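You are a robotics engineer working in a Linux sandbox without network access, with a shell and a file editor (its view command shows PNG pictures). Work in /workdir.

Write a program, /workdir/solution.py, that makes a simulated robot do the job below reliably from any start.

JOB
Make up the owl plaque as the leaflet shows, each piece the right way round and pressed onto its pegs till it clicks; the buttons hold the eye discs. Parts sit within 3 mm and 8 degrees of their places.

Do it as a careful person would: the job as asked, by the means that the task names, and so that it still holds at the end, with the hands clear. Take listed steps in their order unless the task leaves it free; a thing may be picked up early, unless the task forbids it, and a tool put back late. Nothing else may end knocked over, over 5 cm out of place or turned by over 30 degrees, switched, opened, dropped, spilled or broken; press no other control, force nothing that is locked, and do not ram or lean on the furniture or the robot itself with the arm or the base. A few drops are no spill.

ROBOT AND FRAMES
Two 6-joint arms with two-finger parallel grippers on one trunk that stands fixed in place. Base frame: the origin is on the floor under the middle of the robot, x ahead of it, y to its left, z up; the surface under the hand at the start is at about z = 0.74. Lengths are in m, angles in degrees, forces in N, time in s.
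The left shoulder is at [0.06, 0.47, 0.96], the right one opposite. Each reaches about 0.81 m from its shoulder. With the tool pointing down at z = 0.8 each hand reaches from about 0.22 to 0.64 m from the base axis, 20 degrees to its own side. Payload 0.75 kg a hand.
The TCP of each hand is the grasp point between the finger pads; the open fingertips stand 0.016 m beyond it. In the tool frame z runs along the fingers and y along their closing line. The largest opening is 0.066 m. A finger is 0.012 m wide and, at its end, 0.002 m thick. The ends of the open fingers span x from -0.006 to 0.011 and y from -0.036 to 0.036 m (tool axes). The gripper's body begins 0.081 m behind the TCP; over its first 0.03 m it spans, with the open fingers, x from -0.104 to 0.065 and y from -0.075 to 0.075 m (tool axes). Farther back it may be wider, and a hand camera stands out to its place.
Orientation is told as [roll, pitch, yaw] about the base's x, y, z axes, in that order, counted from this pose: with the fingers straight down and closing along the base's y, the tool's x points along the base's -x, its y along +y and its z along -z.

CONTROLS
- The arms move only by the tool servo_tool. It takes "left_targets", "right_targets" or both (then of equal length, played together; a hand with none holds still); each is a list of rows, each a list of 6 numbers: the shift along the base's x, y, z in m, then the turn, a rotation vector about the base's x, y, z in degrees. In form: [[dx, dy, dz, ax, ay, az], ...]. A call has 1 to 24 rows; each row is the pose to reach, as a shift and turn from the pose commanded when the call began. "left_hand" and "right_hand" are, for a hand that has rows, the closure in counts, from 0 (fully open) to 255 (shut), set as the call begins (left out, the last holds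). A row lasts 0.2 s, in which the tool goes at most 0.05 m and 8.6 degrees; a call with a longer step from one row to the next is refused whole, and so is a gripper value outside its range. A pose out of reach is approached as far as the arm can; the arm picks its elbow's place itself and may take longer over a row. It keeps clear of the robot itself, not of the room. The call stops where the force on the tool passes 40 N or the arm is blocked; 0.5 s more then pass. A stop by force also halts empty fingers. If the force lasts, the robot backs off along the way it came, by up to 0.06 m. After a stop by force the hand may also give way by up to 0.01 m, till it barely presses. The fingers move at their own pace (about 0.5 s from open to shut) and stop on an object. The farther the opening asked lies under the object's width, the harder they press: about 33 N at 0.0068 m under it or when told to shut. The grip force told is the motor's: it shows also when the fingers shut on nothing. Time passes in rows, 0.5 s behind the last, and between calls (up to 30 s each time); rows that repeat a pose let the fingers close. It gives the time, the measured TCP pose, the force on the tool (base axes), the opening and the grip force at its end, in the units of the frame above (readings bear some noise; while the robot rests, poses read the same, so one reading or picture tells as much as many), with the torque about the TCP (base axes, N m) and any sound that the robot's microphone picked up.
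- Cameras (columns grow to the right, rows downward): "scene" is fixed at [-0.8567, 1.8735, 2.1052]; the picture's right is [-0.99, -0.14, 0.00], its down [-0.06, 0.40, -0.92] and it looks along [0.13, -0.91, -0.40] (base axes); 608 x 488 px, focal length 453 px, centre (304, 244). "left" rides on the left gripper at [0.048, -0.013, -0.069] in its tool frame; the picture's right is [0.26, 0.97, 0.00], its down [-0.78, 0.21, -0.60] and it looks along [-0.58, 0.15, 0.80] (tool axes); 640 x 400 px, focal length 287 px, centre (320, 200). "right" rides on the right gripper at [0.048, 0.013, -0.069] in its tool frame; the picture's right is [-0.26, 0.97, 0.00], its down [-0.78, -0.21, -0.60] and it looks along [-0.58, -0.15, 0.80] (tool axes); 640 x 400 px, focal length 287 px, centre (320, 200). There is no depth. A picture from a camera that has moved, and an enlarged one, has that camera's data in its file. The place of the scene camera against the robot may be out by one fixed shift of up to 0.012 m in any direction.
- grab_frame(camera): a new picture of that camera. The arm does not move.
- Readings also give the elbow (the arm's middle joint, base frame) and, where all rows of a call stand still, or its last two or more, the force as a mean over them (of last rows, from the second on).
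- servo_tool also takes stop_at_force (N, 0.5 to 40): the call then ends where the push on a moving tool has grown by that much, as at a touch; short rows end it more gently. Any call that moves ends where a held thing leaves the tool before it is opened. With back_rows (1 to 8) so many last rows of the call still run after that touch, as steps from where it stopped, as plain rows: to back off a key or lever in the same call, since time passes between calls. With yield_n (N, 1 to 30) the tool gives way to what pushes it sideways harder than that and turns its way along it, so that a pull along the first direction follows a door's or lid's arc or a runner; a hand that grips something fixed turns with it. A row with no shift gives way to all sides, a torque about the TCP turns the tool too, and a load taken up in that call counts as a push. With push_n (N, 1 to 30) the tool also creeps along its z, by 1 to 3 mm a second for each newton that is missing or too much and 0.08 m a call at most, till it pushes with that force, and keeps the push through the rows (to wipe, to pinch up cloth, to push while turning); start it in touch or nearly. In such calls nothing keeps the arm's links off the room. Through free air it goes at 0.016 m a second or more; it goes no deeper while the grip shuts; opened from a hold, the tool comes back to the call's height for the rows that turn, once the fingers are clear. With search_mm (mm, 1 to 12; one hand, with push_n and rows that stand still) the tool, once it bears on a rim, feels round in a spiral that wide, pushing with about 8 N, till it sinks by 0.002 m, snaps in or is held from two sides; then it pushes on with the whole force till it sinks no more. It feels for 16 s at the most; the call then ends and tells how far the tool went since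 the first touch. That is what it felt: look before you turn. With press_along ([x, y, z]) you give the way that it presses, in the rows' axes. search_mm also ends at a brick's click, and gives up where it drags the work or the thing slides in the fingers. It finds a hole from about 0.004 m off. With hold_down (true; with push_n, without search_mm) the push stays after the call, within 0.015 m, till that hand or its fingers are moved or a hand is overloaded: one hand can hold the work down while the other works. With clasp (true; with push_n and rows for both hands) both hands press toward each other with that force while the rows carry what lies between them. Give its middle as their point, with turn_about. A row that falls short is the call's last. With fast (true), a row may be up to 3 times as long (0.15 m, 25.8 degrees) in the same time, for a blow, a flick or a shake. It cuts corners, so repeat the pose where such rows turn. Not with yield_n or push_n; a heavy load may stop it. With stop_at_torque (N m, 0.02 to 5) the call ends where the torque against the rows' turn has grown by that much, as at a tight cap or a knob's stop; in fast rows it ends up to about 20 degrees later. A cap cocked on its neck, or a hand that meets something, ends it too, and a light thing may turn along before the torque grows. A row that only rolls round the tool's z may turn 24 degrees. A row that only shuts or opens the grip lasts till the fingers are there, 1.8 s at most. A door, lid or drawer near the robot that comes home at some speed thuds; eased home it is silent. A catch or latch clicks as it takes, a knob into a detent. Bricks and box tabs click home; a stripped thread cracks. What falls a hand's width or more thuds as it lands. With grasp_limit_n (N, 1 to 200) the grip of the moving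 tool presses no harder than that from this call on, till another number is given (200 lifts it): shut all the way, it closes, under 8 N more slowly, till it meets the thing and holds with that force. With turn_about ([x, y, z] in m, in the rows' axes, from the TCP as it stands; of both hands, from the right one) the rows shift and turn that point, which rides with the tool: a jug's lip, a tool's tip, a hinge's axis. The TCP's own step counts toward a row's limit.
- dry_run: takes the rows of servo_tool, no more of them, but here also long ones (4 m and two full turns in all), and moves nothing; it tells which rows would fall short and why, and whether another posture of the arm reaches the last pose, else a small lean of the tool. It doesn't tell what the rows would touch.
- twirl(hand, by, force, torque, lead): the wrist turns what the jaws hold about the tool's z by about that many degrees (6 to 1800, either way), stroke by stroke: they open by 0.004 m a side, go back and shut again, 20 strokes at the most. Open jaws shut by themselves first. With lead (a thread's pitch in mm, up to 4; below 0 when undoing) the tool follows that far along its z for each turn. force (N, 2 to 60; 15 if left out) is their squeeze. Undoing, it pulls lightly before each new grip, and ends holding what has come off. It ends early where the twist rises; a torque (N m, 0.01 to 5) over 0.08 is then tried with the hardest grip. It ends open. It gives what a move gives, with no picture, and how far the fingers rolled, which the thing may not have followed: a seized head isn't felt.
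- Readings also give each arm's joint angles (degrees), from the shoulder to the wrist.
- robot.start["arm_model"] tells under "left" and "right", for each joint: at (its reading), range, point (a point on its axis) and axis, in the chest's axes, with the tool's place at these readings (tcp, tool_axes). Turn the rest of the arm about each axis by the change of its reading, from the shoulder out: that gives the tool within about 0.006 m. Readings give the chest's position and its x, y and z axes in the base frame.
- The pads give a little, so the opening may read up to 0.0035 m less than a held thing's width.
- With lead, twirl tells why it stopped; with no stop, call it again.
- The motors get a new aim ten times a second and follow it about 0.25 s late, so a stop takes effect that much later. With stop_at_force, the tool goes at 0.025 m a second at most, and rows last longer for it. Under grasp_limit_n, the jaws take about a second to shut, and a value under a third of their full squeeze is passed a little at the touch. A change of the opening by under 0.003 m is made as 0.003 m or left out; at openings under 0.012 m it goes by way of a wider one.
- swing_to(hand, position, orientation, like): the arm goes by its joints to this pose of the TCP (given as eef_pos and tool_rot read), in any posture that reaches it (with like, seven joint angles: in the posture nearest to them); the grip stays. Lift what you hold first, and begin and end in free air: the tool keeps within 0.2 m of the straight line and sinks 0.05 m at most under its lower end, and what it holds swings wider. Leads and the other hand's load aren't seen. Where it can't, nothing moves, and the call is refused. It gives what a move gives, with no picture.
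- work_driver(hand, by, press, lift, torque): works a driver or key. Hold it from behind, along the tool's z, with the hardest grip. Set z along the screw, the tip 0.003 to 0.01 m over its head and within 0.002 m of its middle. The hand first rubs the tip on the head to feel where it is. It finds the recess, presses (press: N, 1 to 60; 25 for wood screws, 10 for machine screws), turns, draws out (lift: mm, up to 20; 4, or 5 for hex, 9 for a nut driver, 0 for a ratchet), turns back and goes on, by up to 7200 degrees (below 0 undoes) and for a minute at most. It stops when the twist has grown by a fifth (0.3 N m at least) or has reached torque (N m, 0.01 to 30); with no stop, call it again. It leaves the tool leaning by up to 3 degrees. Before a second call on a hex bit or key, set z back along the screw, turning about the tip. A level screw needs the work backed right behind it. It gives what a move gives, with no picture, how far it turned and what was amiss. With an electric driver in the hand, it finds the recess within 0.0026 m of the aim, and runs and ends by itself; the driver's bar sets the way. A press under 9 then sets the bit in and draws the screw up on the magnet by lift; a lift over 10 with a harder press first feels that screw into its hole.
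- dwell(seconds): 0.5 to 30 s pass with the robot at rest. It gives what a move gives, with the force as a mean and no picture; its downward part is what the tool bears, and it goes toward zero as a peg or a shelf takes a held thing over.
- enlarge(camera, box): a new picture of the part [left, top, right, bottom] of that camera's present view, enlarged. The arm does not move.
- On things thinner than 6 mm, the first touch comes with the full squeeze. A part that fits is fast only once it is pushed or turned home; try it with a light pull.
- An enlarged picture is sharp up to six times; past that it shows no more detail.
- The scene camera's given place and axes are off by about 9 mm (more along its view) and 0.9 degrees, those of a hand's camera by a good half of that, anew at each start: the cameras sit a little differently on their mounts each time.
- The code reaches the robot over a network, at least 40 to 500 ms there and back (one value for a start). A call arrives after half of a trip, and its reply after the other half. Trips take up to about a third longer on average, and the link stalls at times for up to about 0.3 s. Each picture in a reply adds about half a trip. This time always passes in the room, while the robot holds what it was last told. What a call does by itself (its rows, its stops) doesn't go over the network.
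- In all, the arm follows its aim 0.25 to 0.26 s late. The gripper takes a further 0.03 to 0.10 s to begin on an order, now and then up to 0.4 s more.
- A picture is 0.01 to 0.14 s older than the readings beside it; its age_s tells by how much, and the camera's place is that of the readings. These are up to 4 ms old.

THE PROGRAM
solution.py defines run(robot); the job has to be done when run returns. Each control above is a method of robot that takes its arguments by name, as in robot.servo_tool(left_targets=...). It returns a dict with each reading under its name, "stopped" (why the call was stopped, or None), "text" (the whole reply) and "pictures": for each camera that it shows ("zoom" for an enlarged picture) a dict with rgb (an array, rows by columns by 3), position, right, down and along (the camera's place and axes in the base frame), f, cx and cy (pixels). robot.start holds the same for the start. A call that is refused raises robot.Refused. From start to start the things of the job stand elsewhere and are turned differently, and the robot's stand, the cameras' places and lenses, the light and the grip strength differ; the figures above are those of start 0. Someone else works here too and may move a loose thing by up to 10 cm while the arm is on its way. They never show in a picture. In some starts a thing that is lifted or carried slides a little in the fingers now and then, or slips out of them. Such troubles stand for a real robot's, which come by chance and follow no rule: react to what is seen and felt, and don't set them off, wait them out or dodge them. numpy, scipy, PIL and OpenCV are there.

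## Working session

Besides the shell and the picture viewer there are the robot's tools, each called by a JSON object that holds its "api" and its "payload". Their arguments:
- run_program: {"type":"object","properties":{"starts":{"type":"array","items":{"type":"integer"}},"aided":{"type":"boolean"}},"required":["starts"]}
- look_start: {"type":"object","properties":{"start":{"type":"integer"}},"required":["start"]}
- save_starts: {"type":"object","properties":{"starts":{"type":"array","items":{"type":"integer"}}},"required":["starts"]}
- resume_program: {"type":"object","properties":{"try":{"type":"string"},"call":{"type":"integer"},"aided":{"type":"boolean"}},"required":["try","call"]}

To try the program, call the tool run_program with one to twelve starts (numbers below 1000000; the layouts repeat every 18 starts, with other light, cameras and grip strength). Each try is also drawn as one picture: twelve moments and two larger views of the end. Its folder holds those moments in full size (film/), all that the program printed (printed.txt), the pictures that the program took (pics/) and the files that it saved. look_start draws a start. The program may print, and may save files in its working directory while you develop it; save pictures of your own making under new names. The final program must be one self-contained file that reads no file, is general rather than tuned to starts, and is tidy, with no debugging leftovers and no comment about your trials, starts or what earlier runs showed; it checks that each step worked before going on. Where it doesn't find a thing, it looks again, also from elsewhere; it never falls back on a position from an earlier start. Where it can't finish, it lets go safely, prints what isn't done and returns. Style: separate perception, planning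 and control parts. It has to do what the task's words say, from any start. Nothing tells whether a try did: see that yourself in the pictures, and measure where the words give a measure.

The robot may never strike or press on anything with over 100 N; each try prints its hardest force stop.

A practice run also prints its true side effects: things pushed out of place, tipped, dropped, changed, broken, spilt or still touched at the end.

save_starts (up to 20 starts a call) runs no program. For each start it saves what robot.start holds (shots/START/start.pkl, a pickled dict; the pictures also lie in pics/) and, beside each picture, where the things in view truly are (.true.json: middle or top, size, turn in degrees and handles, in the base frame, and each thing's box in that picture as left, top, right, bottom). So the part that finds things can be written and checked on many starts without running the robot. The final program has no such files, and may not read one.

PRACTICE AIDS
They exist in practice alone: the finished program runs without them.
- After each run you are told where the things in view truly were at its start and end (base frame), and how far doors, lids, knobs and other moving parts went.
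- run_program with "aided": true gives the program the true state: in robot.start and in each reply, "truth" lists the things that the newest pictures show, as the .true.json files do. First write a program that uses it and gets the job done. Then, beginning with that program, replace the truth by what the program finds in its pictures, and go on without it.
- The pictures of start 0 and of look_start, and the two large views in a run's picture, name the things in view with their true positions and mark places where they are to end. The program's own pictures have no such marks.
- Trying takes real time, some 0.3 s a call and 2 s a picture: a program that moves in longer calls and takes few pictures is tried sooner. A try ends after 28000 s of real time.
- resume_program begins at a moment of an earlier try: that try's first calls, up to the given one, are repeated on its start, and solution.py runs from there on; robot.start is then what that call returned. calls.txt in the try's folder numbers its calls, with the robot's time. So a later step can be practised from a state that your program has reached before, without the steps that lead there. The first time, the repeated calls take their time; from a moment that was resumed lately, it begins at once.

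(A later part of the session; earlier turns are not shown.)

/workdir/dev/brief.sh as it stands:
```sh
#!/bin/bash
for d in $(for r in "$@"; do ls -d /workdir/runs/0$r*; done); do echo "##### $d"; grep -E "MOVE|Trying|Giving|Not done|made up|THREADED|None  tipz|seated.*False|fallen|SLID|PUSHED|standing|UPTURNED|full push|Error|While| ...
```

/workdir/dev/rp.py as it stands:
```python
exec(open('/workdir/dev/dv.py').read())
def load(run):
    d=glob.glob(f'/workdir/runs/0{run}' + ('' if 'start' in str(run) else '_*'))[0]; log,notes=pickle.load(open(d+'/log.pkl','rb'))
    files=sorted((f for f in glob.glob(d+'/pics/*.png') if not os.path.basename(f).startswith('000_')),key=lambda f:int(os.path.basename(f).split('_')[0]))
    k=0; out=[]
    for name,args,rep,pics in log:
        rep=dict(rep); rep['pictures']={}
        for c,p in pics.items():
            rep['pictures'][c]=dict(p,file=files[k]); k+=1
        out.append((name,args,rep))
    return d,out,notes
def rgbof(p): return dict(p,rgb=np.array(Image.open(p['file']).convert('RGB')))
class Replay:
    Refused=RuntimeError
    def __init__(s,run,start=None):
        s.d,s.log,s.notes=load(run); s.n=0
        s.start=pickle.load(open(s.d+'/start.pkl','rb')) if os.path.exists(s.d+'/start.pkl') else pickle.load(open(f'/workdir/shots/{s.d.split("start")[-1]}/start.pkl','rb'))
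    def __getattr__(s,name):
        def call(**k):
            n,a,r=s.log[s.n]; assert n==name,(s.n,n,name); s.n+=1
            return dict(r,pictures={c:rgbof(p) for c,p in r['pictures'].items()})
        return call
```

{"api": "run_program", "payload": {"starts": [67,68,69,70,71,72,73,74,75,76]}}

```text
start 67: the program ran to its end; ended at 845 s after 526 calls; force stops 0; side effects: none; picture: runs/038_start67/film.png
truly, at the start (base frame, m): owl back board middle [0.383, -0.112, 0.753], turned 111.0 degrees; eye disc middle [0.442, 0.044, 0.745], turned -113.0 degrees; eye disc middle [0.377, -0.364, 0.745], turned 154.0 degrees; owl perch middle [0.303, -0.41, 0.745], turned 73.0 degrees; owl belly middle [0.27, 0.075, 0.745], turned -61.0 degrees; owl beak middle [0.299, 0.158, 0.745], turned -36.0 degrees; owl wing middle [0.42, 0.136, 0.745], turned -124.0 degrees; owl wing middle [0.469, -0.325, 0.745], turned 8.0 degrees; eye button middle [0.381, -0.451, 0.745], turned -56.0 degrees; owl leaflet middle [0.632, -0.13, 0.873], turned -90.0 degrees
truly, at the end (base frame, m): owl back board middle [0.393, -0.067, 0.753], turned 109.0 degrees; eye disc middle [0.331, -0.057, 0.754], turned -102.0 degrees; eye disc middle [0.352, -0.114, 0.754], turned -167.0 degrees; owl perch middle [0.486, -0.035, 0.755], turned -71.0 degrees; owl belly middle [0.429, -0.055, 0.755], turned 109.0 degrees; owl beak middle [0.376, -0.073, 0.755], turned 110.0 degrees; owl wing middle [0.405, -0.009, 0.755], turned 109.0 degrees; owl wing middle [0.439, -0.105, 0.755], turned 109.0 degrees; ribbon reel middle [0.338, 0.435, 0.749], turned -110.0 degrees; pink mailer right back ear middle [0.305, 0.554, 0.741], turned to 0.0 degrees (shut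 90.0, open 0.0); pink mailer right lid wing middle [0.396, 0.565, 0.741], turned to 0.0 degrees (shut 90.0, open 0.0); pink mailer back wall middle [0.306, 0.67, 0.741], turned to -0.0 degrees (shut 90.0, open 0.0); pink mailer middle [0.216, 0.67, 0.741], turned -90.0 degrees; pink mailer lid middle [0.395, 0.67, 0.741], turned to -0.0 degrees (shut 90.0, open 0.0); pink mailer front wall middle [0.125, 0.67, 0.741], turned to 0.0 degrees (shut 90.0, open 0.0); pink mailer tuck flap middle [0.48, 0.67, 0.741], turned to -0.0 degrees (shut 90.0, open 0.0)
truly, parts that move: pink mailer right back ear turns from 90 (shut) to 0 (open) degrees: 0 at the start, 0 to 0 on the way, 0 at the end; pink mailer right lid wing turns from 90 (shut) to 0 (open) degrees: 0 at the start, 0 to 0 on the way, 0 at the end; pink mailer back wall turns from 90 (shut) to 0 (open) degrees: -0 at the start, -0 to -0 on the way, -0 at the end; pink mailer lid turns from 90 (shut) to 0 (open) degrees: -0 at the start, -0 to -0 on the way, -0 at the end; pink mailer front wall turns from 90 (shut) to 0 (open) degrees: 0 at the start, 0 to 0 on the way, 0 at the end; pink mailer right inner wall turns from 90 (shut) to 0 (open) degrees: 0 at the start, 0 to 0 on the way, 0 at the end; pink mailer right wall top turns from 90 (shut) to 0 (open) degrees: 0 at the start, 0 to 0 on the way, 0 at the end; pink mailer right outer wall turns from 90 (shut) to 0 (open) degrees: -0 at the start, -0 to -0 on the way, -0 at the end
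Trying again: the wing does not go onto its pegs.
The owl plaque is made up.

start 68: the program ran to its end; ended at 738 s after 504 calls; force stops 0; side effects: none; picture: runs/038_start68/film.png
truly, at the start (base frame, m): owl back board middle [0.416, 0.055, 0.753], turned -86.0 degrees; eye disc middle [0.354, 0.331, 0.745], turned 165.0 degrees; eye disc middle [0.337, -0.251, 0.745], turned -29.0 degrees; owl perch middle [0.409, -0.124, 0.745], turned 83.0 degrees; owl belly middle [0.595, 0.348, 0.745], turned 154.0 degrees; owl beak middle [0.396, 0.245, 0.745], turned 152.0 degrees; owl wing middle [0.472, 0.211, 0.745], turned 14.0 degrees; owl wing middle [0.661, -0.226, 0.745], turned 73.0 degrees; eye button middle [0.491, -0.138, 0.745], turned -112.0 degrees; eye button middle [0.481, -0.207, 0.745], turned -6.0 degrees; owl leaflet middle [0.682, 0.07, 0.873], turned -90.0 degrees
truly, at the end (base frame, m): owl back board middle [0.417, 0.054, 0.753], turned -87.0 degrees; eye disc middle [0.47, 0.088, 0.754], turned -72.0 degrees; eye disc middle [0.473, 0.027, 0.754], turned 176.0 degrees; owl perch middle [0.318, 0.049, 0.755], turned -87.0 degrees; owl belly middle [0.378, 0.052, 0.755], turned -87.0 degrees; owl beak middle [0.435, 0.055, 0.755], turned -87.0 degrees; owl wing middle [0.389, 0.002, 0.755], turned -86.0 degrees; owl wing middle [0.383, 0.104, 0.755], turned -87.0 degrees; eye button middle [0.469, 0.089, 0.765], turned 39.0 degrees; bead box middle [0.238, 0.585, 0.749], turned -82.0 degrees; ribbon reel middle [0.388, 0.635, 0.749], turned -110.0 degrees; pink mailer right inner wall middle [0.266, 0.676, 0.741], turned to 0.0 degrees (shut 90.0, open 0.0); pink mailer right wall top middle [0.266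, 0.71, 0.741], turned to 0.0 degrees (shut 90.0, open 0.0); brass reel pin middle [0.433, -0.729, 0.777], turned 90.0 degrees; large cotton reel middle [0.353, -0.745, 0.761], turned 90.0 degrees; large cotton reel middle [0.268, -0.75, 0.761], turned 90.0 degrees
truly, parts that move: pink mailer right inner wall turns from 90 (shut) to 0 (open) degrees: 0 at the start, 0 to 0 on the way, 0 at the end; pink mailer right wall top turns from 90 (shut) to 0 (open) degrees: 0 at the start, 0 to 0 on the way, 0 at the end; pink mailer right outer wall turns from 90 (shut) to 0 (open) degrees: -0 at the start, -0 to -0 on the way, -0 at the end; pink mailer right back ear turns from 90 (shut) to 0 (open) degrees: 0 at the start, 0 to 0 on the way, 0 at the end; pink mailer right front ear turns from 90 (shut) to 0 (open) degrees: -0 at the start, -0 to -0 on the way, -0 at the end; pink mailer right lid wing turns from 90 (shut) to 0 (open) degrees: 0 at the start, 0 to 0 on the way, 0 at the end
Trying again: the beak is not seen at its place.
Trying again: the eye button is not seen where it was.
Trying again: the eye button is not seen where it was.
The owl plaque is made up.

start 69: the program ran to its end; ended at 620 s after 520 calls; force stops 0; side effects: none; picture: runs/038_start69/film.png
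truly, at the start (base frame, m): owl back board middle [0.303, -0.156, 0.753], turned -82.0 degrees; eye disc middle [0.295, 0.139, 0.745], turned 108.0 degrees; eye disc middle [0.372, -0.326, 0.745], turned -37.0 degrees; owl belly middle [0.404, 0.023, 0.745], turned -168.0 degrees; owl beak middle [0.563, 0.084, 0.745], turned 93.0 degrees; owl wing middle [0.285, 0.041, 0.745], turned -79.0 degrees; owl wing middle [0.388, -0.459, 0.745], turned 89.0 degrees; eye button middle [0.375, -0.394, 0.745], turned -40.0 degrees; eye button middle [0.288, -0.45, 0.745], turned 11.0 degrees; owl leaflet middle [0.61, -0.19, 0.873], turned -86.0 degrees
truly, at the end (base frame, m): owl back board middle [0.319, -0.146, 0.753], turned -83.0 degrees; eye disc middle [0.37, -0.108, 0.754], turned 102.0 degrees; eye disc middle [0.377, -0.17, 0.754], turned -28.0 degrees; owl perch middle [0.221, -0.158, 0.755], turned -83.0 degrees; owl belly middle [0.281, -0.15, 0.755], turned -83.0 degrees; owl beak middle [0.337, -0.143, 0.755], turned -82.0 degrees; owl wing middle [0.282, -0.099, 0.755], turned -83.0 degrees; owl wing middle [0.295, -0.2, 0.755], turned -83.0 degrees; eye button middle [0.377, -0.169, 0.765], turned 52.0 degrees; ribbon reel middle [0.338, 0.435, 0.749], turned -110.0 degrees; pink mailer right inner wall middle [0.216, 0.476, 0.741], turned to 0.0 degrees (shut 90.0, open 0.0); pink mailer right back ear middle [0.305, 0.554, 0.741], turned to 0.0 degrees (shut 90.0, open 0.0); pink mailer right outer wall middle [0.216, 0.545, 0.741], turned to -0.0 degrees (shut 90.0, open 0.0); pink mailer right lid wing middle [0.396, 0.565, 0.741], turned to 0.0 degrees (shut 90.0, open 0.0); pink mailer back wall middle [0.306, 0.67, 0.741], turned to -0.0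 degrees (shut 90.0, open 0.0); pink mailer middle [0.216, 0.67, 0.741], turned -90.0 degrees
truly, parts that move: pink mailer right inner wall turns from 90 (shut) to 0 (open) degrees: 0 at the start, 0 to 0 on the way, 0 at the end; pink mailer right back ear turns from 90 (shut) to 0 (open) degrees: 0 at the start, 0 to 0 on the way, 0 at the end; pink mailer right outer wall turns from 90 (shut) to 0 (open) degrees: -0 at the start, -0 to -0 on the way, -0 at the end; pink mailer right lid wing turns from 90 (shut) to 0 (open) degrees: 0 at the start, 0 to 0 on the way, 0 at the end; pink mailer back wall turns from 90 (shut) to 0 (open) degrees: -0 at the start, -0 to -0 on the way, -0 at the end; pink mailer right wall top turns from 90 (shut) to 0 (open) degrees: 0 at the start, 0 to 0 on the way, 0 at the end; pink mailer lid turns from 90 (shut) to 0 (open) degrees: -0 at the start, -0 to -0 on the way, -0 at the end; pink mailer front wall turns from 90 (shut) to 0 (open) degrees: 0 at the start, 0 to 0 on the way, 0 at the end
The owl plaque is made up.

start 70: the program ran to its end; ended at 573 s after 472 calls; force stops 0; side effects: none; picture: runs/038_start70/film.png
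truly, at the start (base frame, m): owl back board middle [0.38, -0.067, 0.753], turned 93.0 degrees; eye disc middle [0.269, 0.239, 0.745], turned 151.0 degrees; eye disc middle [0.352, -0.203, 0.745], turned 99.0 degrees; owl belly middle [0.312, 0.103, 0.745], turned -177.0 degrees; owl beak middle [0.397, 0.137, 0.745], turned 97.0 degrees; owl wing middle [0.477, 0.195, 0.745], turned -125.0 degrees; owl wing middle [0.359, -0.405, 0.745], turned 140.0 degrees; eye button middle [0.562, -0.393, 0.745], turned -127.0 degrees; eye button middle [0.471, -0.237, 0.745], turned 114.0 degrees; owl leaflet middle [0.629, -0.101, 0.873], turned -90.0 degrees
truly, at the end (base frame, m): owl back board middle [0.391, -0.058, 0.753], turned 92.0 degrees; eye disc middle [0.335, -0.029, 0.754], turned -29.0 degrees; eye disc middle [0.338, -0.091, 0.754], turned 126.0 degrees; owl perch middle [0.489, -0.055, 0.755], turned -88.0 degrees; owl belly middle [0.429, -0.057, 0.755], turned 92.0 degrees; owl beak middle [0.373, -0.059, 0.755], turned 91.0 degrees; owl wing middle [0.419, -0.006, 0.755], turned 92.0 degrees; ribbon reel middle [0.338, 0.485, 0.749], turned -110.0 degrees; pink mailer right inner wall middle [0.216, 0.526, 0.741], turned to 0.0 degrees (shut 90.0, open 0.0); pink mailer right back ear middle [0.305, 0.604, 0.741], turned to 0.0 degrees (shut 90.0, open 0.0); pink mailer right outer wall middle [0.216, 0.595, 0.741], turned to -0.0 degrees (shut 90.0, open 0.0); pink mailer right lid wing middle [0.396, 0.615, 0.741], turned to 0.0 degrees (shut 90.0, open 0.0); pink mailer right front ear middle [0.126, 0.604, 0.741], turned to -0.0 degrees (shut 90.0, open 0.0); pink mailer back wall middle [0.306, 0.72, 0.741], turned to -0.0 degrees (shut 90.0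, open 0.0); pink mailer middle [0.216, 0.72, 0.741], turned -90.0 degrees; pink mailer lid middle [0.395, 0.72, 0.741], turned to -0.0 degrees (shut 90.0, open 0.0)
truly, parts that move: pink mailer right inner wall turns from 90 (shut) to 0 (open) degrees: 0 at the start, 0 to 0 on the way, 0 at the end; pink mailer right back ear turns from 90 (shut) to 0 (open) degrees: 0 at the start, 0 to 0 on the way, 0 at the end; pink mailer right outer wall turns from 90 (shut) to 0 (open) degrees: -0 at the start, -0 to -0 on the way, -0 at the end; pink mailer right lid wing turns from 90 (shut) to 0 (open) degrees: 0 at the start, 0 to 0 on the way, 0 at the end; pink mailer right front ear turns from 90 (shut) to 0 (open) degrees: -0 at the start, -0 to -0 on the way, -0 at the end; pink mailer back wall turns from 90 (shut) to 0 (open) degrees: -0 at the start, -0 to -0 on the way, -0 at the end; pink mailer right wall top turns from 90 (shut) to 0 (open) degrees: 0 at the start, 0 to 0 on the way, 0 at the end; pink mailer lid turns from 90 (shut) to 0 (open) degrees: -0 at the start, -0 to -0 on the way, -0 at the end
The owl plaque is made up.

start 71: the program ran to its end; ended at 1340 s after 736 calls; force stops 0; side effects: none; picture: runs/038_start71/film.png
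truly, at the start (base frame, m): owl back board middle [0.356, 0.044, 0.753], turned -105.0 degrees; eye disc middle [0.227, 0.223, 0.745], turned -117.0 degrees; eye disc middle [0.505, -0.315, 0.745], turned 58.0 degrees; owl perch middle [0.423, -0.112, 0.745], turned -14.0 degrees; owl belly middle [0.344, 0.245, 0.745], turned -31.0 degrees; owl wing middle [0.531, 0.323, 0.745], turned 124.0 degrees; eye button middle [0.259, -0.305, 0.745], turned -14.0 degrees; owl leaflet middle [0.617, -0.034, 0.873], turned -91.0 degrees
truly, at the end (base frame, m): owl back board middle [0.36, 0.048, 0.753], turned -104.0 degrees; eye disc middle [0.42, 0.065, 0.754], turned 10.0 degrees; eye disc middle [0.406, 0.005, 0.754], turned 124.0 degrees; owl belly middle [0.322, 0.057, 0.755], turned -104.0 degrees; owl beak middle [0.377, 0.043, 0.755], turned -104.0 degrees; owl wing middle [0.342, 0.105, 0.755], turned -104.0 degrees; owl wing middle [0.318, 0.005, 0.755], turned -104.0 degrees; eye button middle [0.42, 0.065, 0.765], turned 141.0 degrees; ribbon reel middle [0.338, 0.585, 0.749], turned -110.0 degrees; pink mailer right inner wall middle [0.215, 0.626, 0.741], turned to 0.0 degrees (shut 90.0, open 0.0); pink mailer right wall top middle [0.215, 0.66, 0.741], turned to 0.0 degrees (shut 90.0, open 0.0); pink mailer right back ear middle [0.304, 0.704, 0.741], turned to 0.0 degrees (shut 90.0, open 0.0); pink mailer right outer wall middle [0.215, 0.695, 0.741], turned to -0.0 degrees (shut 90.0, open 0.0); pink mailer right lid wing middle [0.395, 0.715, 0.741], turned to 0.0 degrees (shut 90.0, open 0.0); pink mailer right front ear middle [0.126, 0.704, 0.741], turned to -0.0 degrees (shut 90.0, open 0.0); brass reel pin middle [0.383, -0.779, 0.777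], turned 90.0 degrees
truly, parts that move: pink mailer right inner wall turns from 90 (shut) to 0 (open) degrees: 0 at the start, 0 to 0 on the way, 0 at the end; pink mailer right wall top turns from 90 (shut) to 0 (open) degrees: 0 at the start, 0 to 0 on the way, 0 at the end; pink mailer right back ear turns from 90 (shut) to 0 (open) degrees: 0 at the start, 0 to 0 on the way, 0 at the end; pink mailer right outer wall turns from 90 (shut) to 0 (open) degrees: -0 at the start, -0 to -0 on the way, -0 at the end; pink mailer right lid wing turns from 90 (shut) to 0 (open) degrees: 0 at the start, 0 to 0 on the way, 0 at the end; pink mailer right front ear turns from 90 (shut) to 0 (open) degrees: -0 at the start, -0 to -0 on the way, -0 at the end; pink mailer back wall turns from 90 (shut) to 0 (open) degrees: -0 at the start, -0 to -0 on the way, -0 at the end
Trying again: the left arm was stopped: out of reach.
Trying again: the left arm was stopped: out of reach.
Trying again: the left arm was stopped: out of reach.
Trying again: the left arm was stopped: out of reach.
Trying again: the eye button is not seen where it was.
Trying again: the eye button is not seen where it was.
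Trying again: the eye button is not seen where it was.
Trying again: the eye button is not seen where it was.
Trying again: the eye button is not seen where it was.
Trying again: the left arm was stopped: out of reach.
Trying again: the eye button is not seen where it was.
Trying again: the eye button is not seen where it was.
Trying again: the eye button is not seen where it was.
Trying again: the eye button is not seen where it was.
Trying again: it found no way there; nothing moved.
Trying again: the eye button is not seen where it was.
Trying again: the eye button is not seen where it was.
Trying again: the eye button is not seen where it was.
The owl plaque is made up.

start 72: the program ran to its end; ended at 606 s after 457 calls; force stops 0; side effects: none; picture: runs/038_start72/film.png
truly, at the start (base frame, m): owl back board middle [0.296, 0.022, 0.753], turned -99.0 degrees; eye disc middle [0.455, 0.223, 0.745], turned -84.0 degrees; eye disc middle [0.427, -0.113, 0.745], turned 11.0 degrees; owl perch middle [0.246, -0.194, 0.745], turned -82.0 degrees; owl belly middle [0.337, 0.201, 0.745], turned -84.0 degrees; owl wing middle [0.443, 0.307, 0.745], turned -127.0 degrees; owl wing middle [0.34, -0.178, 0.745], turned 75.0 degrees; eye button middle [0.428, -0.336, 0.745], turned -80.0 degrees; eye button middle [0.326, -0.109, 0.745], turned 138.0 degrees; owl leaflet middle [0.622, 0.053, 0.873], turned -89.0 degrees
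truly, at the end (base frame, m): owl back board middle [0.316, 0.075, 0.753], turned -99.0 degrees; eye disc middle [0.374, 0.098, 0.754], turned -73.0 degrees; eye disc middle [0.365, 0.037, 0.754], turned -178.0 degrees; owl perch middle [0.218, 0.089, 0.755], turned -99.0 degrees; owl belly middle [0.278, 0.081, 0.755], turned -99.0 degrees; owl beak middle [0.334, 0.072, 0.755], turned -97.0 degrees; owl wing middle [0.293, 0.13, 0.755], turned -98.0 degrees; owl wing middle [0.278, 0.029, 0.755], turned -98.0 degrees; eye button middle [0.365, 0.036, 0.765], turned 105.0 degrees; eye button middle [0.374, 0.097, 0.765], turned -104.0 degrees; ribbon reel middle [0.338, 0.585, 0.749], turned -110.0 degrees; pink mailer right inner wall middle [0.216, 0.626, 0.741], turned to 0.0 degrees (shut 90.0, open 0.0); pink mailer right back ear middle [0.305, 0.704, 0.741], turned to 0.0 degrees (shut 90.0, open 0.0); pink mailer right outer wall middle [0.216, 0.695, 0.741], turned to -0.0 degrees (shut 90.0, open 0.0); pink mailer right lid wing middle [0.396, 0.715, 0.741], turned to 0.0 degrees (shut 90.0, open 0.0); brass reel pin middle [0.383, -0.779, 0.777], turned 90.0 degrees
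truly, parts that move: pink mailer right inner wall turns from 90 (shut) to 0 (open) degrees: 0 at the start, 0 to 0 on the way, 0 at the end; pink mailer right back ear turns from 90 (shut) to 0 (open) degrees: 0 at the start, 0 to 0 on the way, 0 at the end; pink mailer right outer wall turns from 90 (shut) to 0 (open) degrees: -0 at the start, -0 to -0 on the way, -0 at the end; pink mailer right lid wing turns from 90 (shut) to 0 (open) degrees: 0 at the start, 0 to 0 on the way, 0 at the end; pink mailer right front ear turns from 90 (shut) to 0 (open) degrees: -0 at the start, -0 to -0 on the way, -0 at the end; pink mailer back wall turns from 90 (shut) to 0 (open) degrees: -0 at the start, -0 to -0 on the way, -0 at the end; pink mailer right wall top turns from 90 (shut) to 0 (open) degrees: 0 at the start, 0 to 0 on the way, 0 at the end
The owl plaque is made up.

start 73: the program ran to its end; ended at 630 s after 558 calls; force stops 0; side effects: none; picture: runs/038_start73/film.png
truly, at the start (base frame, m): owl back board middle [0.323, 0.163, 0.753], turned 71.0 degrees; eye disc middle [0.311, 0.374, 0.745], turned 169.0 degrees; eye disc middle [0.33, -0.052, 0.745], turned 157.0 degrees; owl perch middle [0.252, -0.238, 0.745], turned 155.0 degrees; owl belly middle [0.234, -0.092, 0.745], turned -146.0 degrees; owl beak middle [0.487, 0.159, 0.745], turned 35.0 degrees; owl wing middle [0.469, 0.361, 0.745], turned 103.0 degrees; owl wing middle [0.382, -0.216, 0.745], turned -136.0 degrees; eye button middle [0.541, -0.208, 0.745], turned -35.0 degrees; eye button middle [0.406, 0.021, 0.745], turned -129.0 degrees; owl leaflet middle [0.632, 0.052, 0.873], turned -90.0 degrees
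truly, at the end (base frame, m): owl back board middle [0.329, 0.159, 0.753], turned 71.0 degrees; eye disc middle [0.289, 0.206, 0.754], turned 154.0 degrees; eye disc middle [0.268, 0.147, 0.754], turned 18.0 degrees; owl perch middle [0.422, 0.126, 0.755], turned -109.0 degrees; owl belly middle [0.366, 0.146, 0.755], turned 71.0 degrees; owl beak middle [0.312, 0.165, 0.755], turned 71.0 degrees; owl wing middle [0.375, 0.197, 0.755], turned 71.0 degrees; owl wing middle [0.341, 0.1, 0.755], turned 71.0 degrees; eye button middle [0.288, 0.206, 0.765], turned 90.0 degrees; bead box middle [0.188, 0.585, 0.749], turned -82.0 degrees; ribbon reel middle [0.338, 0.635, 0.749], turned -110.0 degrees; pink mailer right inner wall middle [0.216, 0.676, 0.741], turned to 0.0 degrees (shut 90.0, open 0.0); brass reel pin middle [0.383, -0.729, 0.777], turned 90.0 degrees; pink mailer right wall top middle [0.216, 0.71, 0.741], turned to 0.0 degrees (shut 90.0, open 0.0); large cotton reel middle [0.303, -0.745, 0.761], turned 90.0 degrees; large cotton reel middle [0.218, -0.75, 0.761], turned 90.0 degrees
truly, parts that move: pink mailer right inner wall turns from 90 (shut) to 0 (open) degrees: 0 at the start, 0 to 0 on the way, 0 at the end; pink mailer right wall top turns from 90 (shut) to 0 (open) degrees: 0 at the start, 0 to 0 on the way, 0 at the end; pink mailer right back ear turns from 90 (shut) to 0 (open) degrees: 0 at the start, 0 to 0 on the way, 0 at the end; pink mailer right outer wall turns from 90 (shut) to 0 (open) degrees: -0 at the start, -0 to -0 on the way, -0 at the end; pink mailer right lid wing turns from 90 (shut) to 0 (open) degrees: 0 at the start, 0 to 0 on the way, 0 at the end; pink mailer right front ear turns from 90 (shut) to 0 (open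) degrees: -0 at the start, -0 to -0 on the way, -0 at the end
The owl plaque is made up.

start 74: the program ran to its end; ended at 526 s after 427 calls; force stops 0; side effects: none; picture: runs/038_start74/film.png
truly, at the start (base frame, m): owl back board middle [0.339, -0.013, 0.753], turned 80.0 degrees; eye disc middle [0.463, 0.265, 0.745], turned -163.0 degrees; eye disc middle [0.517, -0.161, 0.745], turned 105.0 degrees; owl perch middle [0.373, -0.247, 0.745], turned -121.0 degrees; owl belly middle [0.449, 0.152, 0.745], turned -166.0 degrees; owl beak middle [0.33, 0.167, 0.745], turned 173.0 degrees; owl wing middle [0.55, 0.214, 0.745], turned 177.0 degrees; owl wing middle [0.358, -0.349, 0.745], turned -82.0 degrees; eye button middle [0.543, -0.046, 0.745], turned -133.0 degrees; eye button middle [0.644, -0.285, 0.745], turned -162.0 degrees; owl leaflet middle [0.682, -0.03, 0.873], turned -90.0 degrees
truly, at the end (base frame, m): owl back board middle [0.349, -0.007, 0.753], turned 79.0 degrees; eye disc middle [0.302, 0.034, 0.754], turned 144.0 degrees; eye disc middle [0.29, -0.027, 0.754], turned 137.0 degrees; owl perch middle [0.446, -0.026, 0.755], turned 79.0 degrees; owl belly middle [0.387, -0.015, 0.755], turned 79.0 degrees; owl beak middle [0.331, -0.004, 0.755], turned 79.0 degrees; owl wing middle [0.389, 0.037, 0.755], turned 79.0 degrees; owl wing middle [0.369, -0.063, 0.755], turned 79.0 degrees; eye button middle [0.302, 0.034, 0.765], turned -29.0 degrees; bead box middle [0.238, 0.485, 0.749], turned -82.0 degrees; ribbon reel middle [0.388, 0.535, 0.749], turned -110.0 degrees; pink mailer right inner wall middle [0.265, 0.576, 0.741], turned to 0.0 degrees (shut 90.0, open 0.0); pink mailer right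 wall top middle [0.265, 0.61, 0.741], turned to 0.0 degrees (shut 90.0, open 0.0); pink mailer right outer wall middle [0.265, 0.645, 0.741], turned to -0.0 degrees (shut 90.0, open 0.0); pink mailer right back ear middle [0.354, 0.654, 0.741], turned to 0.0 degrees (shut 90.0, open 0.0); pink mailer right front ear middle [0.176, 0.654, 0.741], turned to -0.0 degrees (shut 90.0, open 0.0)
truly, parts that move: pink mailer right inner wall turns from 90 (shut) to 0 (open) degrees: 0 at the start, 0 to 0 on the way, 0 at the end; pink mailer right wall top turns from 90 (shut) to 0 (open) degrees: 0 at the start, 0 to 0 on the way, 0 at the end; pink mailer right outer wall turns from 90 (shut) to 0 (open) degrees: -0 at the start, -0 to -0 on the way, -0 at the end; pink mailer right back ear turns from 90 (shut) to 0 (open) degrees: 0 at the start, 0 to 0 on the way, 0 at the end; pink mailer right front ear turns from 90 (shut) to 0 (open) degrees: -0 at the start, -0 to -0 on the way, -0 at the end; pink mailer right lid wing turns from 90 (shut) to 0 (open) degrees: 0 at the start, 0 to 0 on the way, 0 at the end
The owl plaque is made up.

start 75: the program ran to its end; ended at 631 s after 380 calls; force stops 0; side effects: none; picture: runs/038_start75/film.png
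truly, at the start (base frame, m): owl back board middle [0.38, 0.012, 0.753], turned -90.0 degrees; eye disc middle [0.347, 0.258, 0.745], turned -118.0 degrees; eye disc middle [0.292, -0.271, 0.745], turned 53.0 degrees; owl perch middle [0.375, -0.178, 0.745], turned 29.0 degrees; owl belly middle [0.377, 0.163, 0.745], turned -141.0 degrees; owl beak middle [0.505, 0.134, 0.745], turned -177.0 degrees; owl wing middle [0.456, 0.287, 0.745], turned 118.0 degrees; owl wing middle [0.504, -0.301, 0.745], turned 28.0 degrees; eye button middle [0.538, -0.136, 0.745], turned -1.0 degrees; eye button middle [0.531, -0.031, 0.745], turned -179.0 degrees; owl leaflet middle [0.682, 0.02, 0.873], turned -90.0 degrees; ribbon reel middle [0.388, 0.585, 0.749], turned -110.0 degrees; bead box middle [0.238, 0.535, 0.749], turned -82.0 degrees
truly, at the end (base frame, m): owl back board middle [0.38, 0.01, 0.753], turned -93.0 degrees; eye disc middle [0.436, 0.038, 0.754], turned 77.0 degrees; eye disc middle [0.433, -0.023, 0.754], turned -86.0 degrees; owl perch middle [0.282, 0.015, 0.755], turned 87.0 degrees; owl belly middle [0.342, 0.012, 0.755], turned -93.0 degrees; owl beak middle [0.398, 0.009, 0.755], turned -91.0 degrees; owl wing middle [0.352, 0.063, 0.755], turned -92.0 degrees; owl wing middle [0.347, -0.039, 0.755], turned -93.0 degrees; bead box middle [0.238, 0.535, 0.749], turned -82.0 degrees; ribbon reel middle [0.388, 0.585, 0.749], turned -110.0 degrees; pink mailer right inner wall middle [0.265, 0.626, 0.741], turned to 0.0 degrees (shut 90.0, open 0.0); pink mailer right wall top middle [0.265, 0.66, 0.741], turned to 0.0 degrees (shut 90.0, open 0.0); pink mailer right outer wall middle [0.265, 0.695, 0.741], turned to -0.0 degrees (shut 90.0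, open 0.0); pink mailer right back ear middle [0.354, 0.704, 0.741], turned to 0.0 degrees (shut 90.0, open 0.0); pink mailer right front ear middle [0.176, 0.704, 0.741], turned to -0.0 degrees (shut 90.0, open 0.0); pink mailer right lid wing middle [0.445, 0.715, 0.741], turned to 0.0 degrees (shut 90.0, open 0.0)
truly, parts that move: pink mailer right inner wall turns from 90 (shut) to 0 (open) degrees: 0 at the start, 0 to 0 on the way, 0 at the end; pink mailer right wall top turns from 90 (shut) to 0 (open) degrees: 0 at the start, 0 to 0 on the way, 0 at the end; pink mailer right outer wall turns from 90 (shut) to 0 (open) degrees: -0 at the start, -0 to -0 on the way, -0 at the end; pink mailer right back ear turns from 90 (shut) to 0 (open) degrees: 0 at the start, 0 to 0 on the way, 0 at the end; pink mailer right front ear turns from 90 (shut) to 0 (open) degrees: -0 at the start, -0 to -0 on the way, -0 at the end; pink mailer right lid wing turns from 90 (shut) to 0 (open) degrees: 0 at the start, 0 to 0 on the way, 0 at the end
The owl plaque is made up.

start 76: the program ran to its end; ended at 760 s after 604 calls; force stops 0; side effects: none; picture: runs/038_start76/film.png
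truly, at the start (base frame, m): owl back board middle [0.399, 0.045, 0.753], turned -101.0 degrees; eye disc middle [0.567, -0.091, 0.745], turned -1.0 degrees; eye disc middle [0.483, -0.145, 0.745], turned -6.0 degrees; owl perch middle [0.649, -0.251, 0.745], turned 24.0 degrees; owl belly middle [0.351, 0.193, 0.745], turned 77.0 degrees; owl beak middle [0.544, 0.228, 0.745], turned -170.0 degrees; owl wing middle [0.455, 0.222, 0.745], turned 5.0 degrees; owl wing middle [0.422, -0.183, 0.745], turned -7.0 degrees; eye button middle [0.301, -0.277, 0.745], turned -48.0 degrees; eye button middle [0.527, -0.223, 0.745], turned -40.0 degrees; owl leaflet middle [0.719, 0.068, 0.873], turned -94.0 degrees; bead box middle [0.288, 0.535, 0.749], turned -82.0 degrees
truly, at the end (base frame, m): owl back board middle [0.406, 0.048, 0.753], turned -102.0 degrees; eye disc middle [0.453, 0.007, 0.754], turned 46.0 degrees; eye disc middle [0.466, 0.067, 0.754], turned 44.0 degrees; owl perch middle [0.31, 0.069, 0.755], turned 78.0 degrees; owl belly middle [0.368, 0.056, 0.755], turned -102.0 degrees; owl beak middle [0.424, 0.045, 0.755], turned -102.0 degrees; owl wing middle [0.387, 0.105, 0.755], turned -102.0 degrees; owl wing middle [0.366, 0.005, 0.755], turned -102.0 degrees; eye button middle [0.453, 0.007, 0.765], turned 168.0 degrees; eye button middle [0.466, 0.067, 0.765], turned -18.0 degrees; bead box middle [0.288, 0.535, 0.749], turned -82.0 degrees; pink mailer right inner wall middle [0.316, 0.626, 0.741], turned to 0.0 degrees (shut 90.0, open 0.0); ribbon reel middle [0.438, 0.585, 0.749], turned -110.0 degrees; pink mailer right wall top middle [0.316, 0.66, 0.741], turned to 0.0 degrees (shut 90.0, open 0.0); pink mailer right outer wall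 middle [0.316, 0.695, 0.741], turned to -0.0 degrees (shut 90.0, open 0.0); pink mailer right front ear middle [0.226, 0.704, 0.741], turned to -0.0 degrees (shut 90.0, open 0.0)
truly, parts that move: pink mailer right inner wall turns from 90 (shut) to 0 (open) degrees: 0 at the start, 0 to 0 on the way, 0 at the end; pink mailer right wall top turns from 90 (shut) to 0 (open) degrees: 0 at the start, 0 to 0 on the way, 0 at the end; pink mailer right outer wall turns from 90 (shut) to 0 (open) degrees: -0 at the start, -0 to -0 on the way, -0 at the end; pink mailer right front ear turns from 90 (shut) to 0 (open) degrees: -0 at the start, -0 to -0 on the way, -0 at the end; pink mailer right back ear turns from 90 (shut) to 0 (open) degrees: 0 at the start, 0 to 0 on the way, 0 at the end; pink mailer right lid wing turns from 90 (shut) to 0 (open) degrees: 0 at the start, 0 to 0 on the way, 0 at the end
Trying again: the eye button does not go onto its pegs.
The owl plaque is made up.
```

```bash
cd /workdir; dev/brief.sh 38_start71 | cut -c1-200 | tail -75; echo; dev/brief.sh 38_start68 | cut -c1-200 | tail -42
```

```text
(snap)[86] === MOVE belly left tilt 0 rock 0.0 cost 0.06  clock 182.9
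[111] THREADED belly bias [ 0.14 -0.43  1.07 -0.15 -0.19 -0.02]
(snap)[126] === MOVE beak left tilt 0 rock 0.0 cost 0.10  clock 243.2
[130] === MOVE beak left tilt 0 rock 0.0 cost 0.10  clock 250.8
[152] THREADED beak bias [ 0.72 -0.07  1.52 -0.04 -0.01  0.08]
(snap)[168] === MOVE wing left tilt 0 rock 0.0 cost 0.10  clock 300.6
[194] THREADED wing bias [ 0.42 -0.11  0.43 -0.17 -0.01 -0.16]
(snap)[210] === MOVE wing right tilt 16 rock 0.0 cost 1.02  clock 362.0
[233] THREADED wing bias [ 0.55 -0.13  0.64 -0.01 -0.01 -0.02]
(snap)[249] === MOVE eye disc left tilt -8 rock 0.0 cost 0.33  clock 420.2
[278] THREADED eye disc bias [-0.34 -0.07  0.28  0.04  0.05 -0.13]
[281] === MOVE eye disc right tilt -8 rock 0.0 cost 0.48  clock None
[310] THREADED eye disc bias [ 0.67  1.97  0.94  0.29 -0.18 -0.31]
[341] === MOVE eye button right tilt 8 rock 0.0 cost 0.42  clock None
[366] THREADED eye button bias [ 0.9   0.87  1.41  0.36 -0.24 -0.02]
(snap)[379] === MOVE eye button left tilt -24 rock 0.0 cost 3.40  clock 634.1
Trying again: the left arm was stopped: out of reach.
[391] === MOVE eye button left tilt -16 rock 0.0 cost 2.57  clock 661.0
Trying again: the left arm was stopped: out of reach.
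[398] === MOVE eye button left tilt -24 rock 0.0 cost 3.91  clock 673.6
[402] === MOVE eye button left tilt -24 rock 0.0 cost 4.48  clock 680.9
Trying again: the left arm was stopped: out of reach.
[408] === MOVE eye button left tilt -16 rock 0.0 cost 3.70  clock 691.0
Trying again: the left arm was stopped: out of reach.
[415] === MOVE eye button left tilt -24 rock 0.0 cost 4.75  clock 703.4
[419] === MOVE eye button left tilt -24 rock 0.0 cost 4.72  clock 711.0
[426] piece eye button None  None  tipz 4.0
Trying again: the eye button is not seen where it was.
[435] fallen [('eye button', '(0.4216 -0.0042 0.7488 yaw -14.5 tilt 3.0)')]
[435] === MOVE eye button right tilt 8 rock 0.0 cost 3.80 DRAG (0.4475 0.0108 0.7488 yaw -154.4 tilt 3.0) clock None
[440] piece eye button None  None  tipz 56.4
Trying again: the eye button is not seen where it was.
[450] fallen []
[450] standing []
[487] standing ['(0.1939 0.0172 0.7400 yaw -161.3 tilt 0.0)']
[491] === MOVE eye button right tilt 32 rock 0.0 cost 5.03 DRAG (0.2244 0.0163 0.7400 yaw -20.0 tilt 0.0) clock None
[494] piece eye button None  None  tipz 60.5
Trying again: the eye button is not seen where it was.
[502] === MOVE eye button right tilt -24 rock 0.0 cost 4.98  clock None
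[512] piece eye button None  None  tipz 4.3
Trying again: the eye button is not seen where it was.
[521] === MOVE eye button right tilt 24 rock 0.0 cost 5.10 DRAG (0.2247 0.0163 0.7400 yaw -20.0 tilt 0.0) clock None
[524] piece eye button None  None  tipz 61.0
Trying again: the eye button is not seen where it was.
[532] === MOVE eye button left tilt -16 rock 0.0 cost 5.27  clock None
Trying again: the left arm was stopped: out of reach.
[543] === MOVE eye button right tilt -24 rock 0.0 cost 5.17  clock 969.9
[556] piece eye button None  None  tipz 3.0
Trying again: the eye button is not seen where it was.
[565] === MOVE eye button left tilt -24 rock 0.0 cost 5.31  clock None
[578] piece eye button None  None  tipz 4.4
Trying again: the eye button is not seen where it was.
[587] fallen [('eye button', '(0.4224 -0.0043 0.7487 yaw -14.6 tilt 3.1)')]
[587] === MOVE eye button right tilt -8 rock 0.0 cost 3.75 DRAG (0.4484 0.0107 0.7487 yaw 45.5 tilt 3.1) clock None
[593] piece eye button None  None  tipz 58.0
Trying again: the eye button is not seen where it was.
[602] fallen []
[602] standing []
[628] === MOVE eye button right tilt 32 rock 0.0 cost 5.55 DRAG (0.2235 0.0158 0.7400 yaw -20.0 tilt 0.0) clock None
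[633] piece eye button None  None  tipz 53.8
Trying again: the eye button is not seen where it was.
Trying again: it found no way there; nothing moved.
[643] === MOVE eye button right tilt 24 rock 0.0 cost 5.44 DRAG (0.2245 0.0160 0.7400 yaw -20.0 tilt 0.0) clock None
[646] piece eye button None  None  tipz 61.0
Trying again: the eye button is not seen where it was.
[654] === MOVE eye button right tilt 32 rock 0.0 cost 5.71 DRAG (0.2246 0.0162 0.7400 yaw -20.0 tilt 0.0) clock None
[657] piece eye button None  None  tipz 59.4
Trying again: the eye button is not seen where it was.
[665] === MOVE eye button right tilt 24 rock 0.0 cost 5.80 DRAG (0.2245 0.0162 0.7400 yaw -20.0 tilt 0.0) clock None
[668] piece eye button None  None  tipz 62.0
Trying again: the eye button is not seen where it was.
[676] === MOVE eye button left tilt -24 rock 0.0 cost 5.95 DRAG (0.2245 0.0161 0.7400 yaw 180.0 tilt 0.0) clock None
x[695] === MOVE eye button left tilt -8 rock 0.0 cost 0.32  clock None
[721] THREADED eye button bias [-0.03  0.05  0.42  0.07  0.05 -0.03]
(snap)The owl plaque is made up.

##### /workdir/runs/038_start68
[31] === MOVE perch right tilt 8 rock 0.0 cost 0.46  clock None
x[68] THREADED perch bias [ 1.4   0.49  0.87  0.34 -0.13  0.02]
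(snap)[85] === MOVE belly left tilt 0 rock 0.0 cost 0.64  clock 153.6
[111] THREADED belly bias [-0.12 -1.48  1.66 -0.22 -0.1  -0.04]
(snap)[130] === MOVE beak left tilt 8 rock 0.0 cost 0.31  clock 209.5
[155] THREADED beak bias [ 1.72 -1.45  1.6  -0.38 -0.18 -0.  ]
[158] seated beak False
Trying again: the beak is not seen at its place.
[173] fallen [('eye disc', '(0.3553 0.3300 0.7400 yaw -0.0 tilt 0.0)'), ('wing', '(0.6601 -0.2280 0.7400 yaw 163.3 tilt 0.0)'), ('wing', '(0.4735 0.2100 0.7400 yaw 104.2 
[173] === MOVE beak left tilt -8 rock 0.0 cost -99.71 PRESS (0.0260 0.0000 0.0090 yaw 0.0 tilt 0.0) clock None
(snap)[186] === MOVE wing left tilt 8 rock 0.0 cost 0.78  clock 300.4
[198] board False (0.4115 0.0530 0.7400 yaw 3.9 tilt 0.0)  tipz 50.7
[212] THREADED wing bias [0.03 0.04 0.86 0.04 0.04 0.01]
(snap)[228] === MOVE wing right tilt 24 rock 5.3 cost 6.05 LAY DOWN (0.2600 -0.0100 0.7400 yaw -60.0 tilt 0.0) clock 353.2
[252] === MOVE wing left tilt 0 rock 0.0 cost 0.02  clock 394.7
[279] THREADED wing bias [-0.29 -0.69  0.94 -0.11 -0.08 -0.  ]
(snap)[293] === MOVE eye disc left tilt 8 rock 0.0 cost 0.29  clock 444.1
[318] THREADED eye disc bias [ 1.41 -1.52  0.51 -0.46 -0.26  0.15]
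[321] === MOVE eye disc right tilt 24 rock 0.0 cost 2.19  clock None
[351] THREADED eye disc bias [ 0.81  0.1   0.22  0.13 -0.09  0.06]
[354] === MOVE eye button right tilt 24 rock 0.0 cost 2.09  clock None
[357] piece eye button None  None  tipz 53.0
Trying again: the eye button is not seen where it was.
[372] === MOVE eye button right tilt 0 rock 0.0 cost 2.27 LAY DOWN (0.2900 -0.0400 0.7400 yaw 60.0 tilt 0.0) clock None
[390] === MOVE eye button left tilt -8 rock 0.0 cost 0.27  clock 586.2
x[431] THREADED eye button bias [ 1.3  -1.07  1.27 -0.16 -0.18 -0.1 ]
(snap)[446] === MOVE eye button right tilt -24 rock 0.0 cost 2.90  clock 649.4
[457] piece eye button None  None  tipz 6.6
Trying again: the eye button is not seen where it was.
[466] === MOVE eye button right tilt 24 rock 0.0 cost 3.03  clock None
[490] THREADED eye button bias [ 0.96 -0.3   1.03  0.07 -0.27 -0.19]
(snap)The owl plaque is made up.
```

View /workdir/runs/038_start71/film.png

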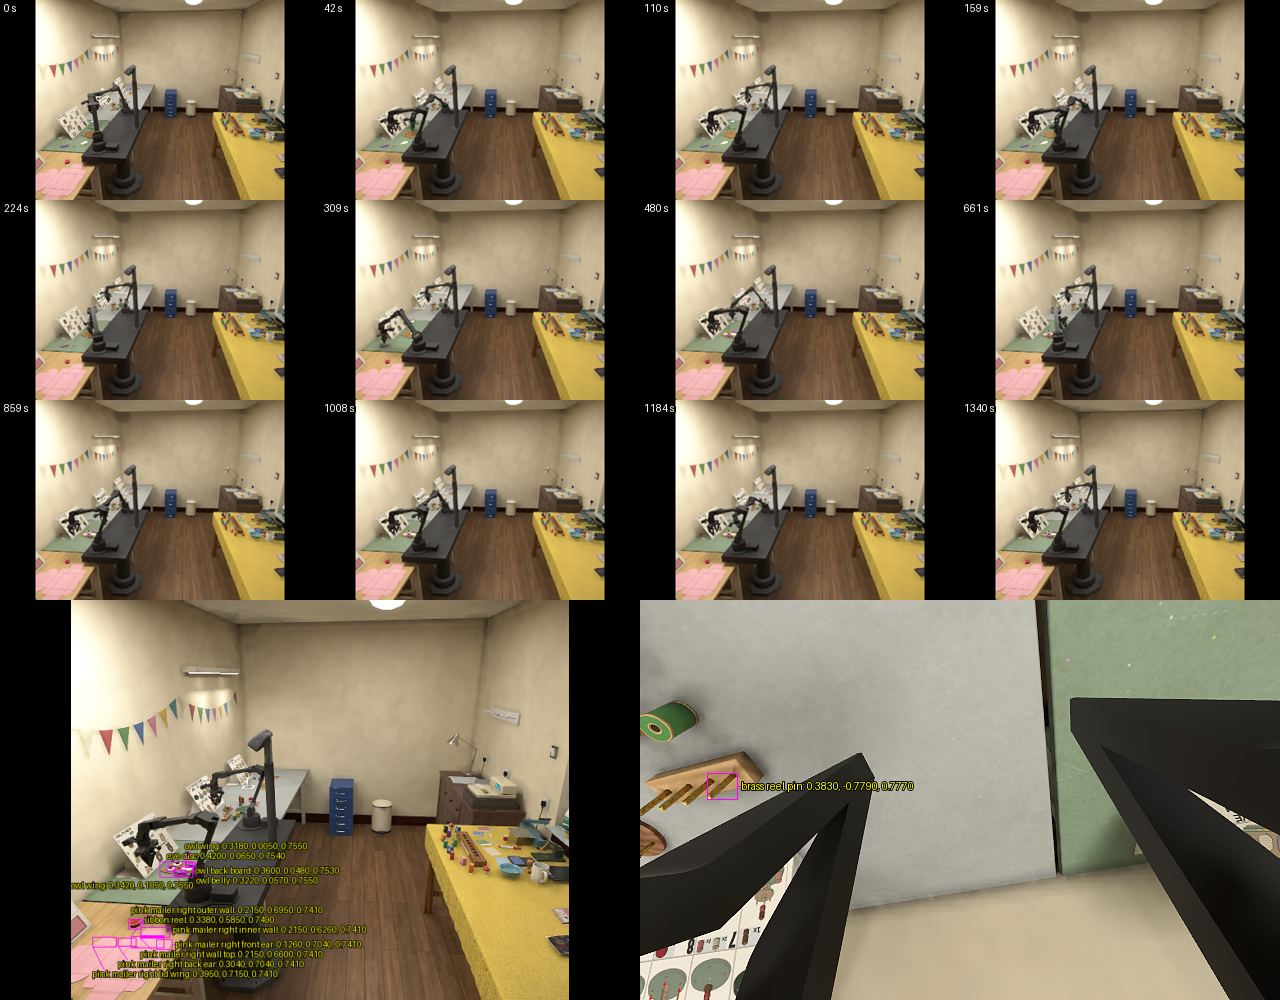

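```bash
cd /workdir; awk '/^\[379\] === MOVE/{p=1} p{print} /^\[435\] === MOVE/{exit}' runs/038_start71/log.txt | cut -c1-330; grep -m1 stock runs/038_start71/log.txt | cut -c1-900; cat dev/show.py | head -40
```

```text
[379] === MOVE eye button left tilt -24 rock 0.0 cost 3.40  clock 634.1
[382] grip 0.04 -> 0.0397 0.0
[385] piece eye button (0.1954 0.0156 0.7400 yaw 163.5 tilt 0.0)  [[1.07, -0.5]] seen 0.79 agr 0.88 tipz 41.6
[387] piece eye button (0.1947 0.0153 0.7400 yaw 164.7 tilt 0.0)  [[0.86, -0.93]] seen 0.72 agr 0.69 tipz 19.4
  [388] servo_tool stopped=None ["left hand out of reach, approached as far as the arm can: row 2 (row 2: the arm would meet the robot's body; short by 0.005 m and 0.0 degrees)"]
Trying again: the left arm was stopped: out of reach.
[389] grip 0.0467 -> 0.0465 0.0
[391] === MOVE eye button left tilt -16 rock 0.0 cost 2.57  clock 661.0
[392] grip 0.04 -> 0.0397 0.0
[394] piece eye button (0.1951 0.0156 0.7400 yaw 168.8 tilt 0.0)  [[0.91, -0.88]] seen 0.79 agr 0.88 tipz 52.6
  [395] servo_tool stopped=None ["left hand out of reach, approached as far as the arm can: row 2 (row 2: the arm would meet the robot's body; short by 0.005 m and 2.0 degrees)"]
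Trying again: the left arm was stopped: out of reach.
[396] grip 0.0467 -> 0.0465 0.1
[398] === MOVE eye button left tilt -24 rock 0.0 cost 3.91  clock 673.6
[399] grip 0.04 -> 0.0397 0.0
[401] piece eye button (0.1948 0.0148 0.7400 yaw -148.1 tilt 0.0)  [[0.94, -0.67]] seen 0.80 agr 0.88 tipz 53.2
[402] === MOVE eye button left tilt -24 rock 0.0 cost 4.48  clock 680.9
[404] piece eye button (0.1948 0.0147 0.7400 yaw -157.2 tilt 0.0)  [[0.88, -0.75]] seen 0.80 agr 0.90 tipz 54.5
  [405] servo_tool stopped=None ["left hand out of reach, approached as far as the arm can: row 3 (row 3: the arm would meet the robot's body; short by 0.01 m and 3.0 degrees)"]
Trying again: the left arm was stopped: out of reach.
[406] grip 0.0467 -> 0.0465 0.0
[408] === MOVE eye button left tilt -16 rock 0.0 cost 3.70  clock 691.0
[409] grip 0.04 -> 0.0406 0.1
[411] piece eye button (0.1949 0.0154 0.7400 yaw 169.3 tilt 0.0)  [[0.91, -0.85]] seen 0.82 agr 0.88 tipz 51.6
  [412] servo_tool stopped=None ["left hand out of reach, approached as far as the arm can: row 2 (row 2: the arm would meet the robot's body; short by 0.006 m and 3.0 degrees)"]
Trying again: the left arm was stopped: out of reach.
[413] grip 0.0476 -> 0.0477 0.0
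[415] === MOVE eye button left tilt -24 rock 0.0 cost 4.75  clock 703.4
[416] grip 0.04 -> 0.0406 0.2
[418] piece eye button (0.1948 0.0151 0.7400 yaw 168.8 tilt 0.0)  [[0.85, -0.77]] seen 0.86 agr 0.90 tipz 54.2
[419] === MOVE eye button left tilt -24 rock 0.0 cost 4.72  clock 711.0
[421] piece eye button (0.1948 0.0150 0.7400 yaw -161.4 tilt 0.0)  [[1.01, -0.63]] seen 0.85 agr 0.90 tipz 53.9
[423] piece eye button (0.1946 0.0148 0.7400 yaw -163.6 tilt 0.0)  [[0.9, -0.9]] seen 0.76 agr 0.69 tipz 19.0
[426] piece eye button None  None  tipz 4.0
Trying again: the eye button is not seen where it was.
[427] grip 0.0476 -> 0.0477 0.0
[430] grip 0.066 -> 0.0657 0.0
[433] board True (0.3556 0.0430 0.7400 yaw -14.5 tilt 0.0) seen 0.34 agr 0.94 tipz 148.0
[435] board True (0.3560 0.0432 0.7400 yaw -14.5 tilt 0.0) seen 0.14 agr 1.00 tipz 61.0
[435] stock [] leaflet (0.5240 -0.0400 0.7400 yaw -2.0 tilt 0.0)
[435] fallen [('eye button', '(0.4216 -0.0042 0.7488 yaw -14.5 tilt 3.0)')]
[435] === MOVE eye button right tilt 8 rock 0.0 cost 3.80 DRAG (0.4475 0.0108 0.7488 yaw -154.4 tilt 3.0) clock None
[32] stock [('eye button', '(0.2579 -0.3114 0.7400 yaw -0.0 tilt 0.0)'), ('belly', '(0.3487 0.2383 0.7400 yaw 58.1 tilt 0.0)'), ('eye disc', '(0.4993 -0.3215 0.7400 yaw 0.0 tilt 0.0)'), ('wing', '(0.5379 0.3156 0.7400 yaw -146.6 tilt 0.0)'), ('beak', '(0.4357 0.3035 0.7400 yaw -58.5 tilt 0.0)'), ('eye disc', '(0.2312 0.2161 0.7400 yaw 0.0 tilt 0.0)'), ('wing', '(0.2280 -0.1729 0.7400 yaw 37.2 tilt 0.0)'), ('perch', '(0.4255 -0.1187 0.7400 yaw -14.8 tilt 0.0)')] leaflet (0.5240 -0.0400 0.7400 yaw -2.0 tilt 0.0)
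exec(open('/workdir/dev/rp.py').read())
run=sys.argv[1]; d,log,notes=load(run); ims=[]
want=[int(a) for a in sys.argv[2:] if a.isdigit()]
for n in want:
    p=next(iter(log[n-1][2]['pictures'].values())); im=rgbof(p)['rgb'].copy()
    if 'raw' not in sys.argv:
      for m,name,cam,f in notes:
        if m==n:
            pose,edges=f[0],Edges(*f[1]); loc=apply(inverse(cam)@pose,edges.points); px=np.array([p['cx'],p['cy']])+p['f']*loc[:,:2]/loc[:,2:]
            w=edges.weights/max(edges.weights.max(),1e-9)
            for q,a in zip(px,w): cv2.circle(im,tuple(int(v) for v in (q-.5)*16),14,(0,255,255) if a>.5 else (255,0,0),-1,cv2.LINE_AA,4)
    if 'top' in sys.argv: im=im[:260]
    cv2.putText(im,str(n),(5,20),0,.7,(255,255,0),2); ims.append(im)
sheet(ims,2 if len(ims)>1 else 1)
```

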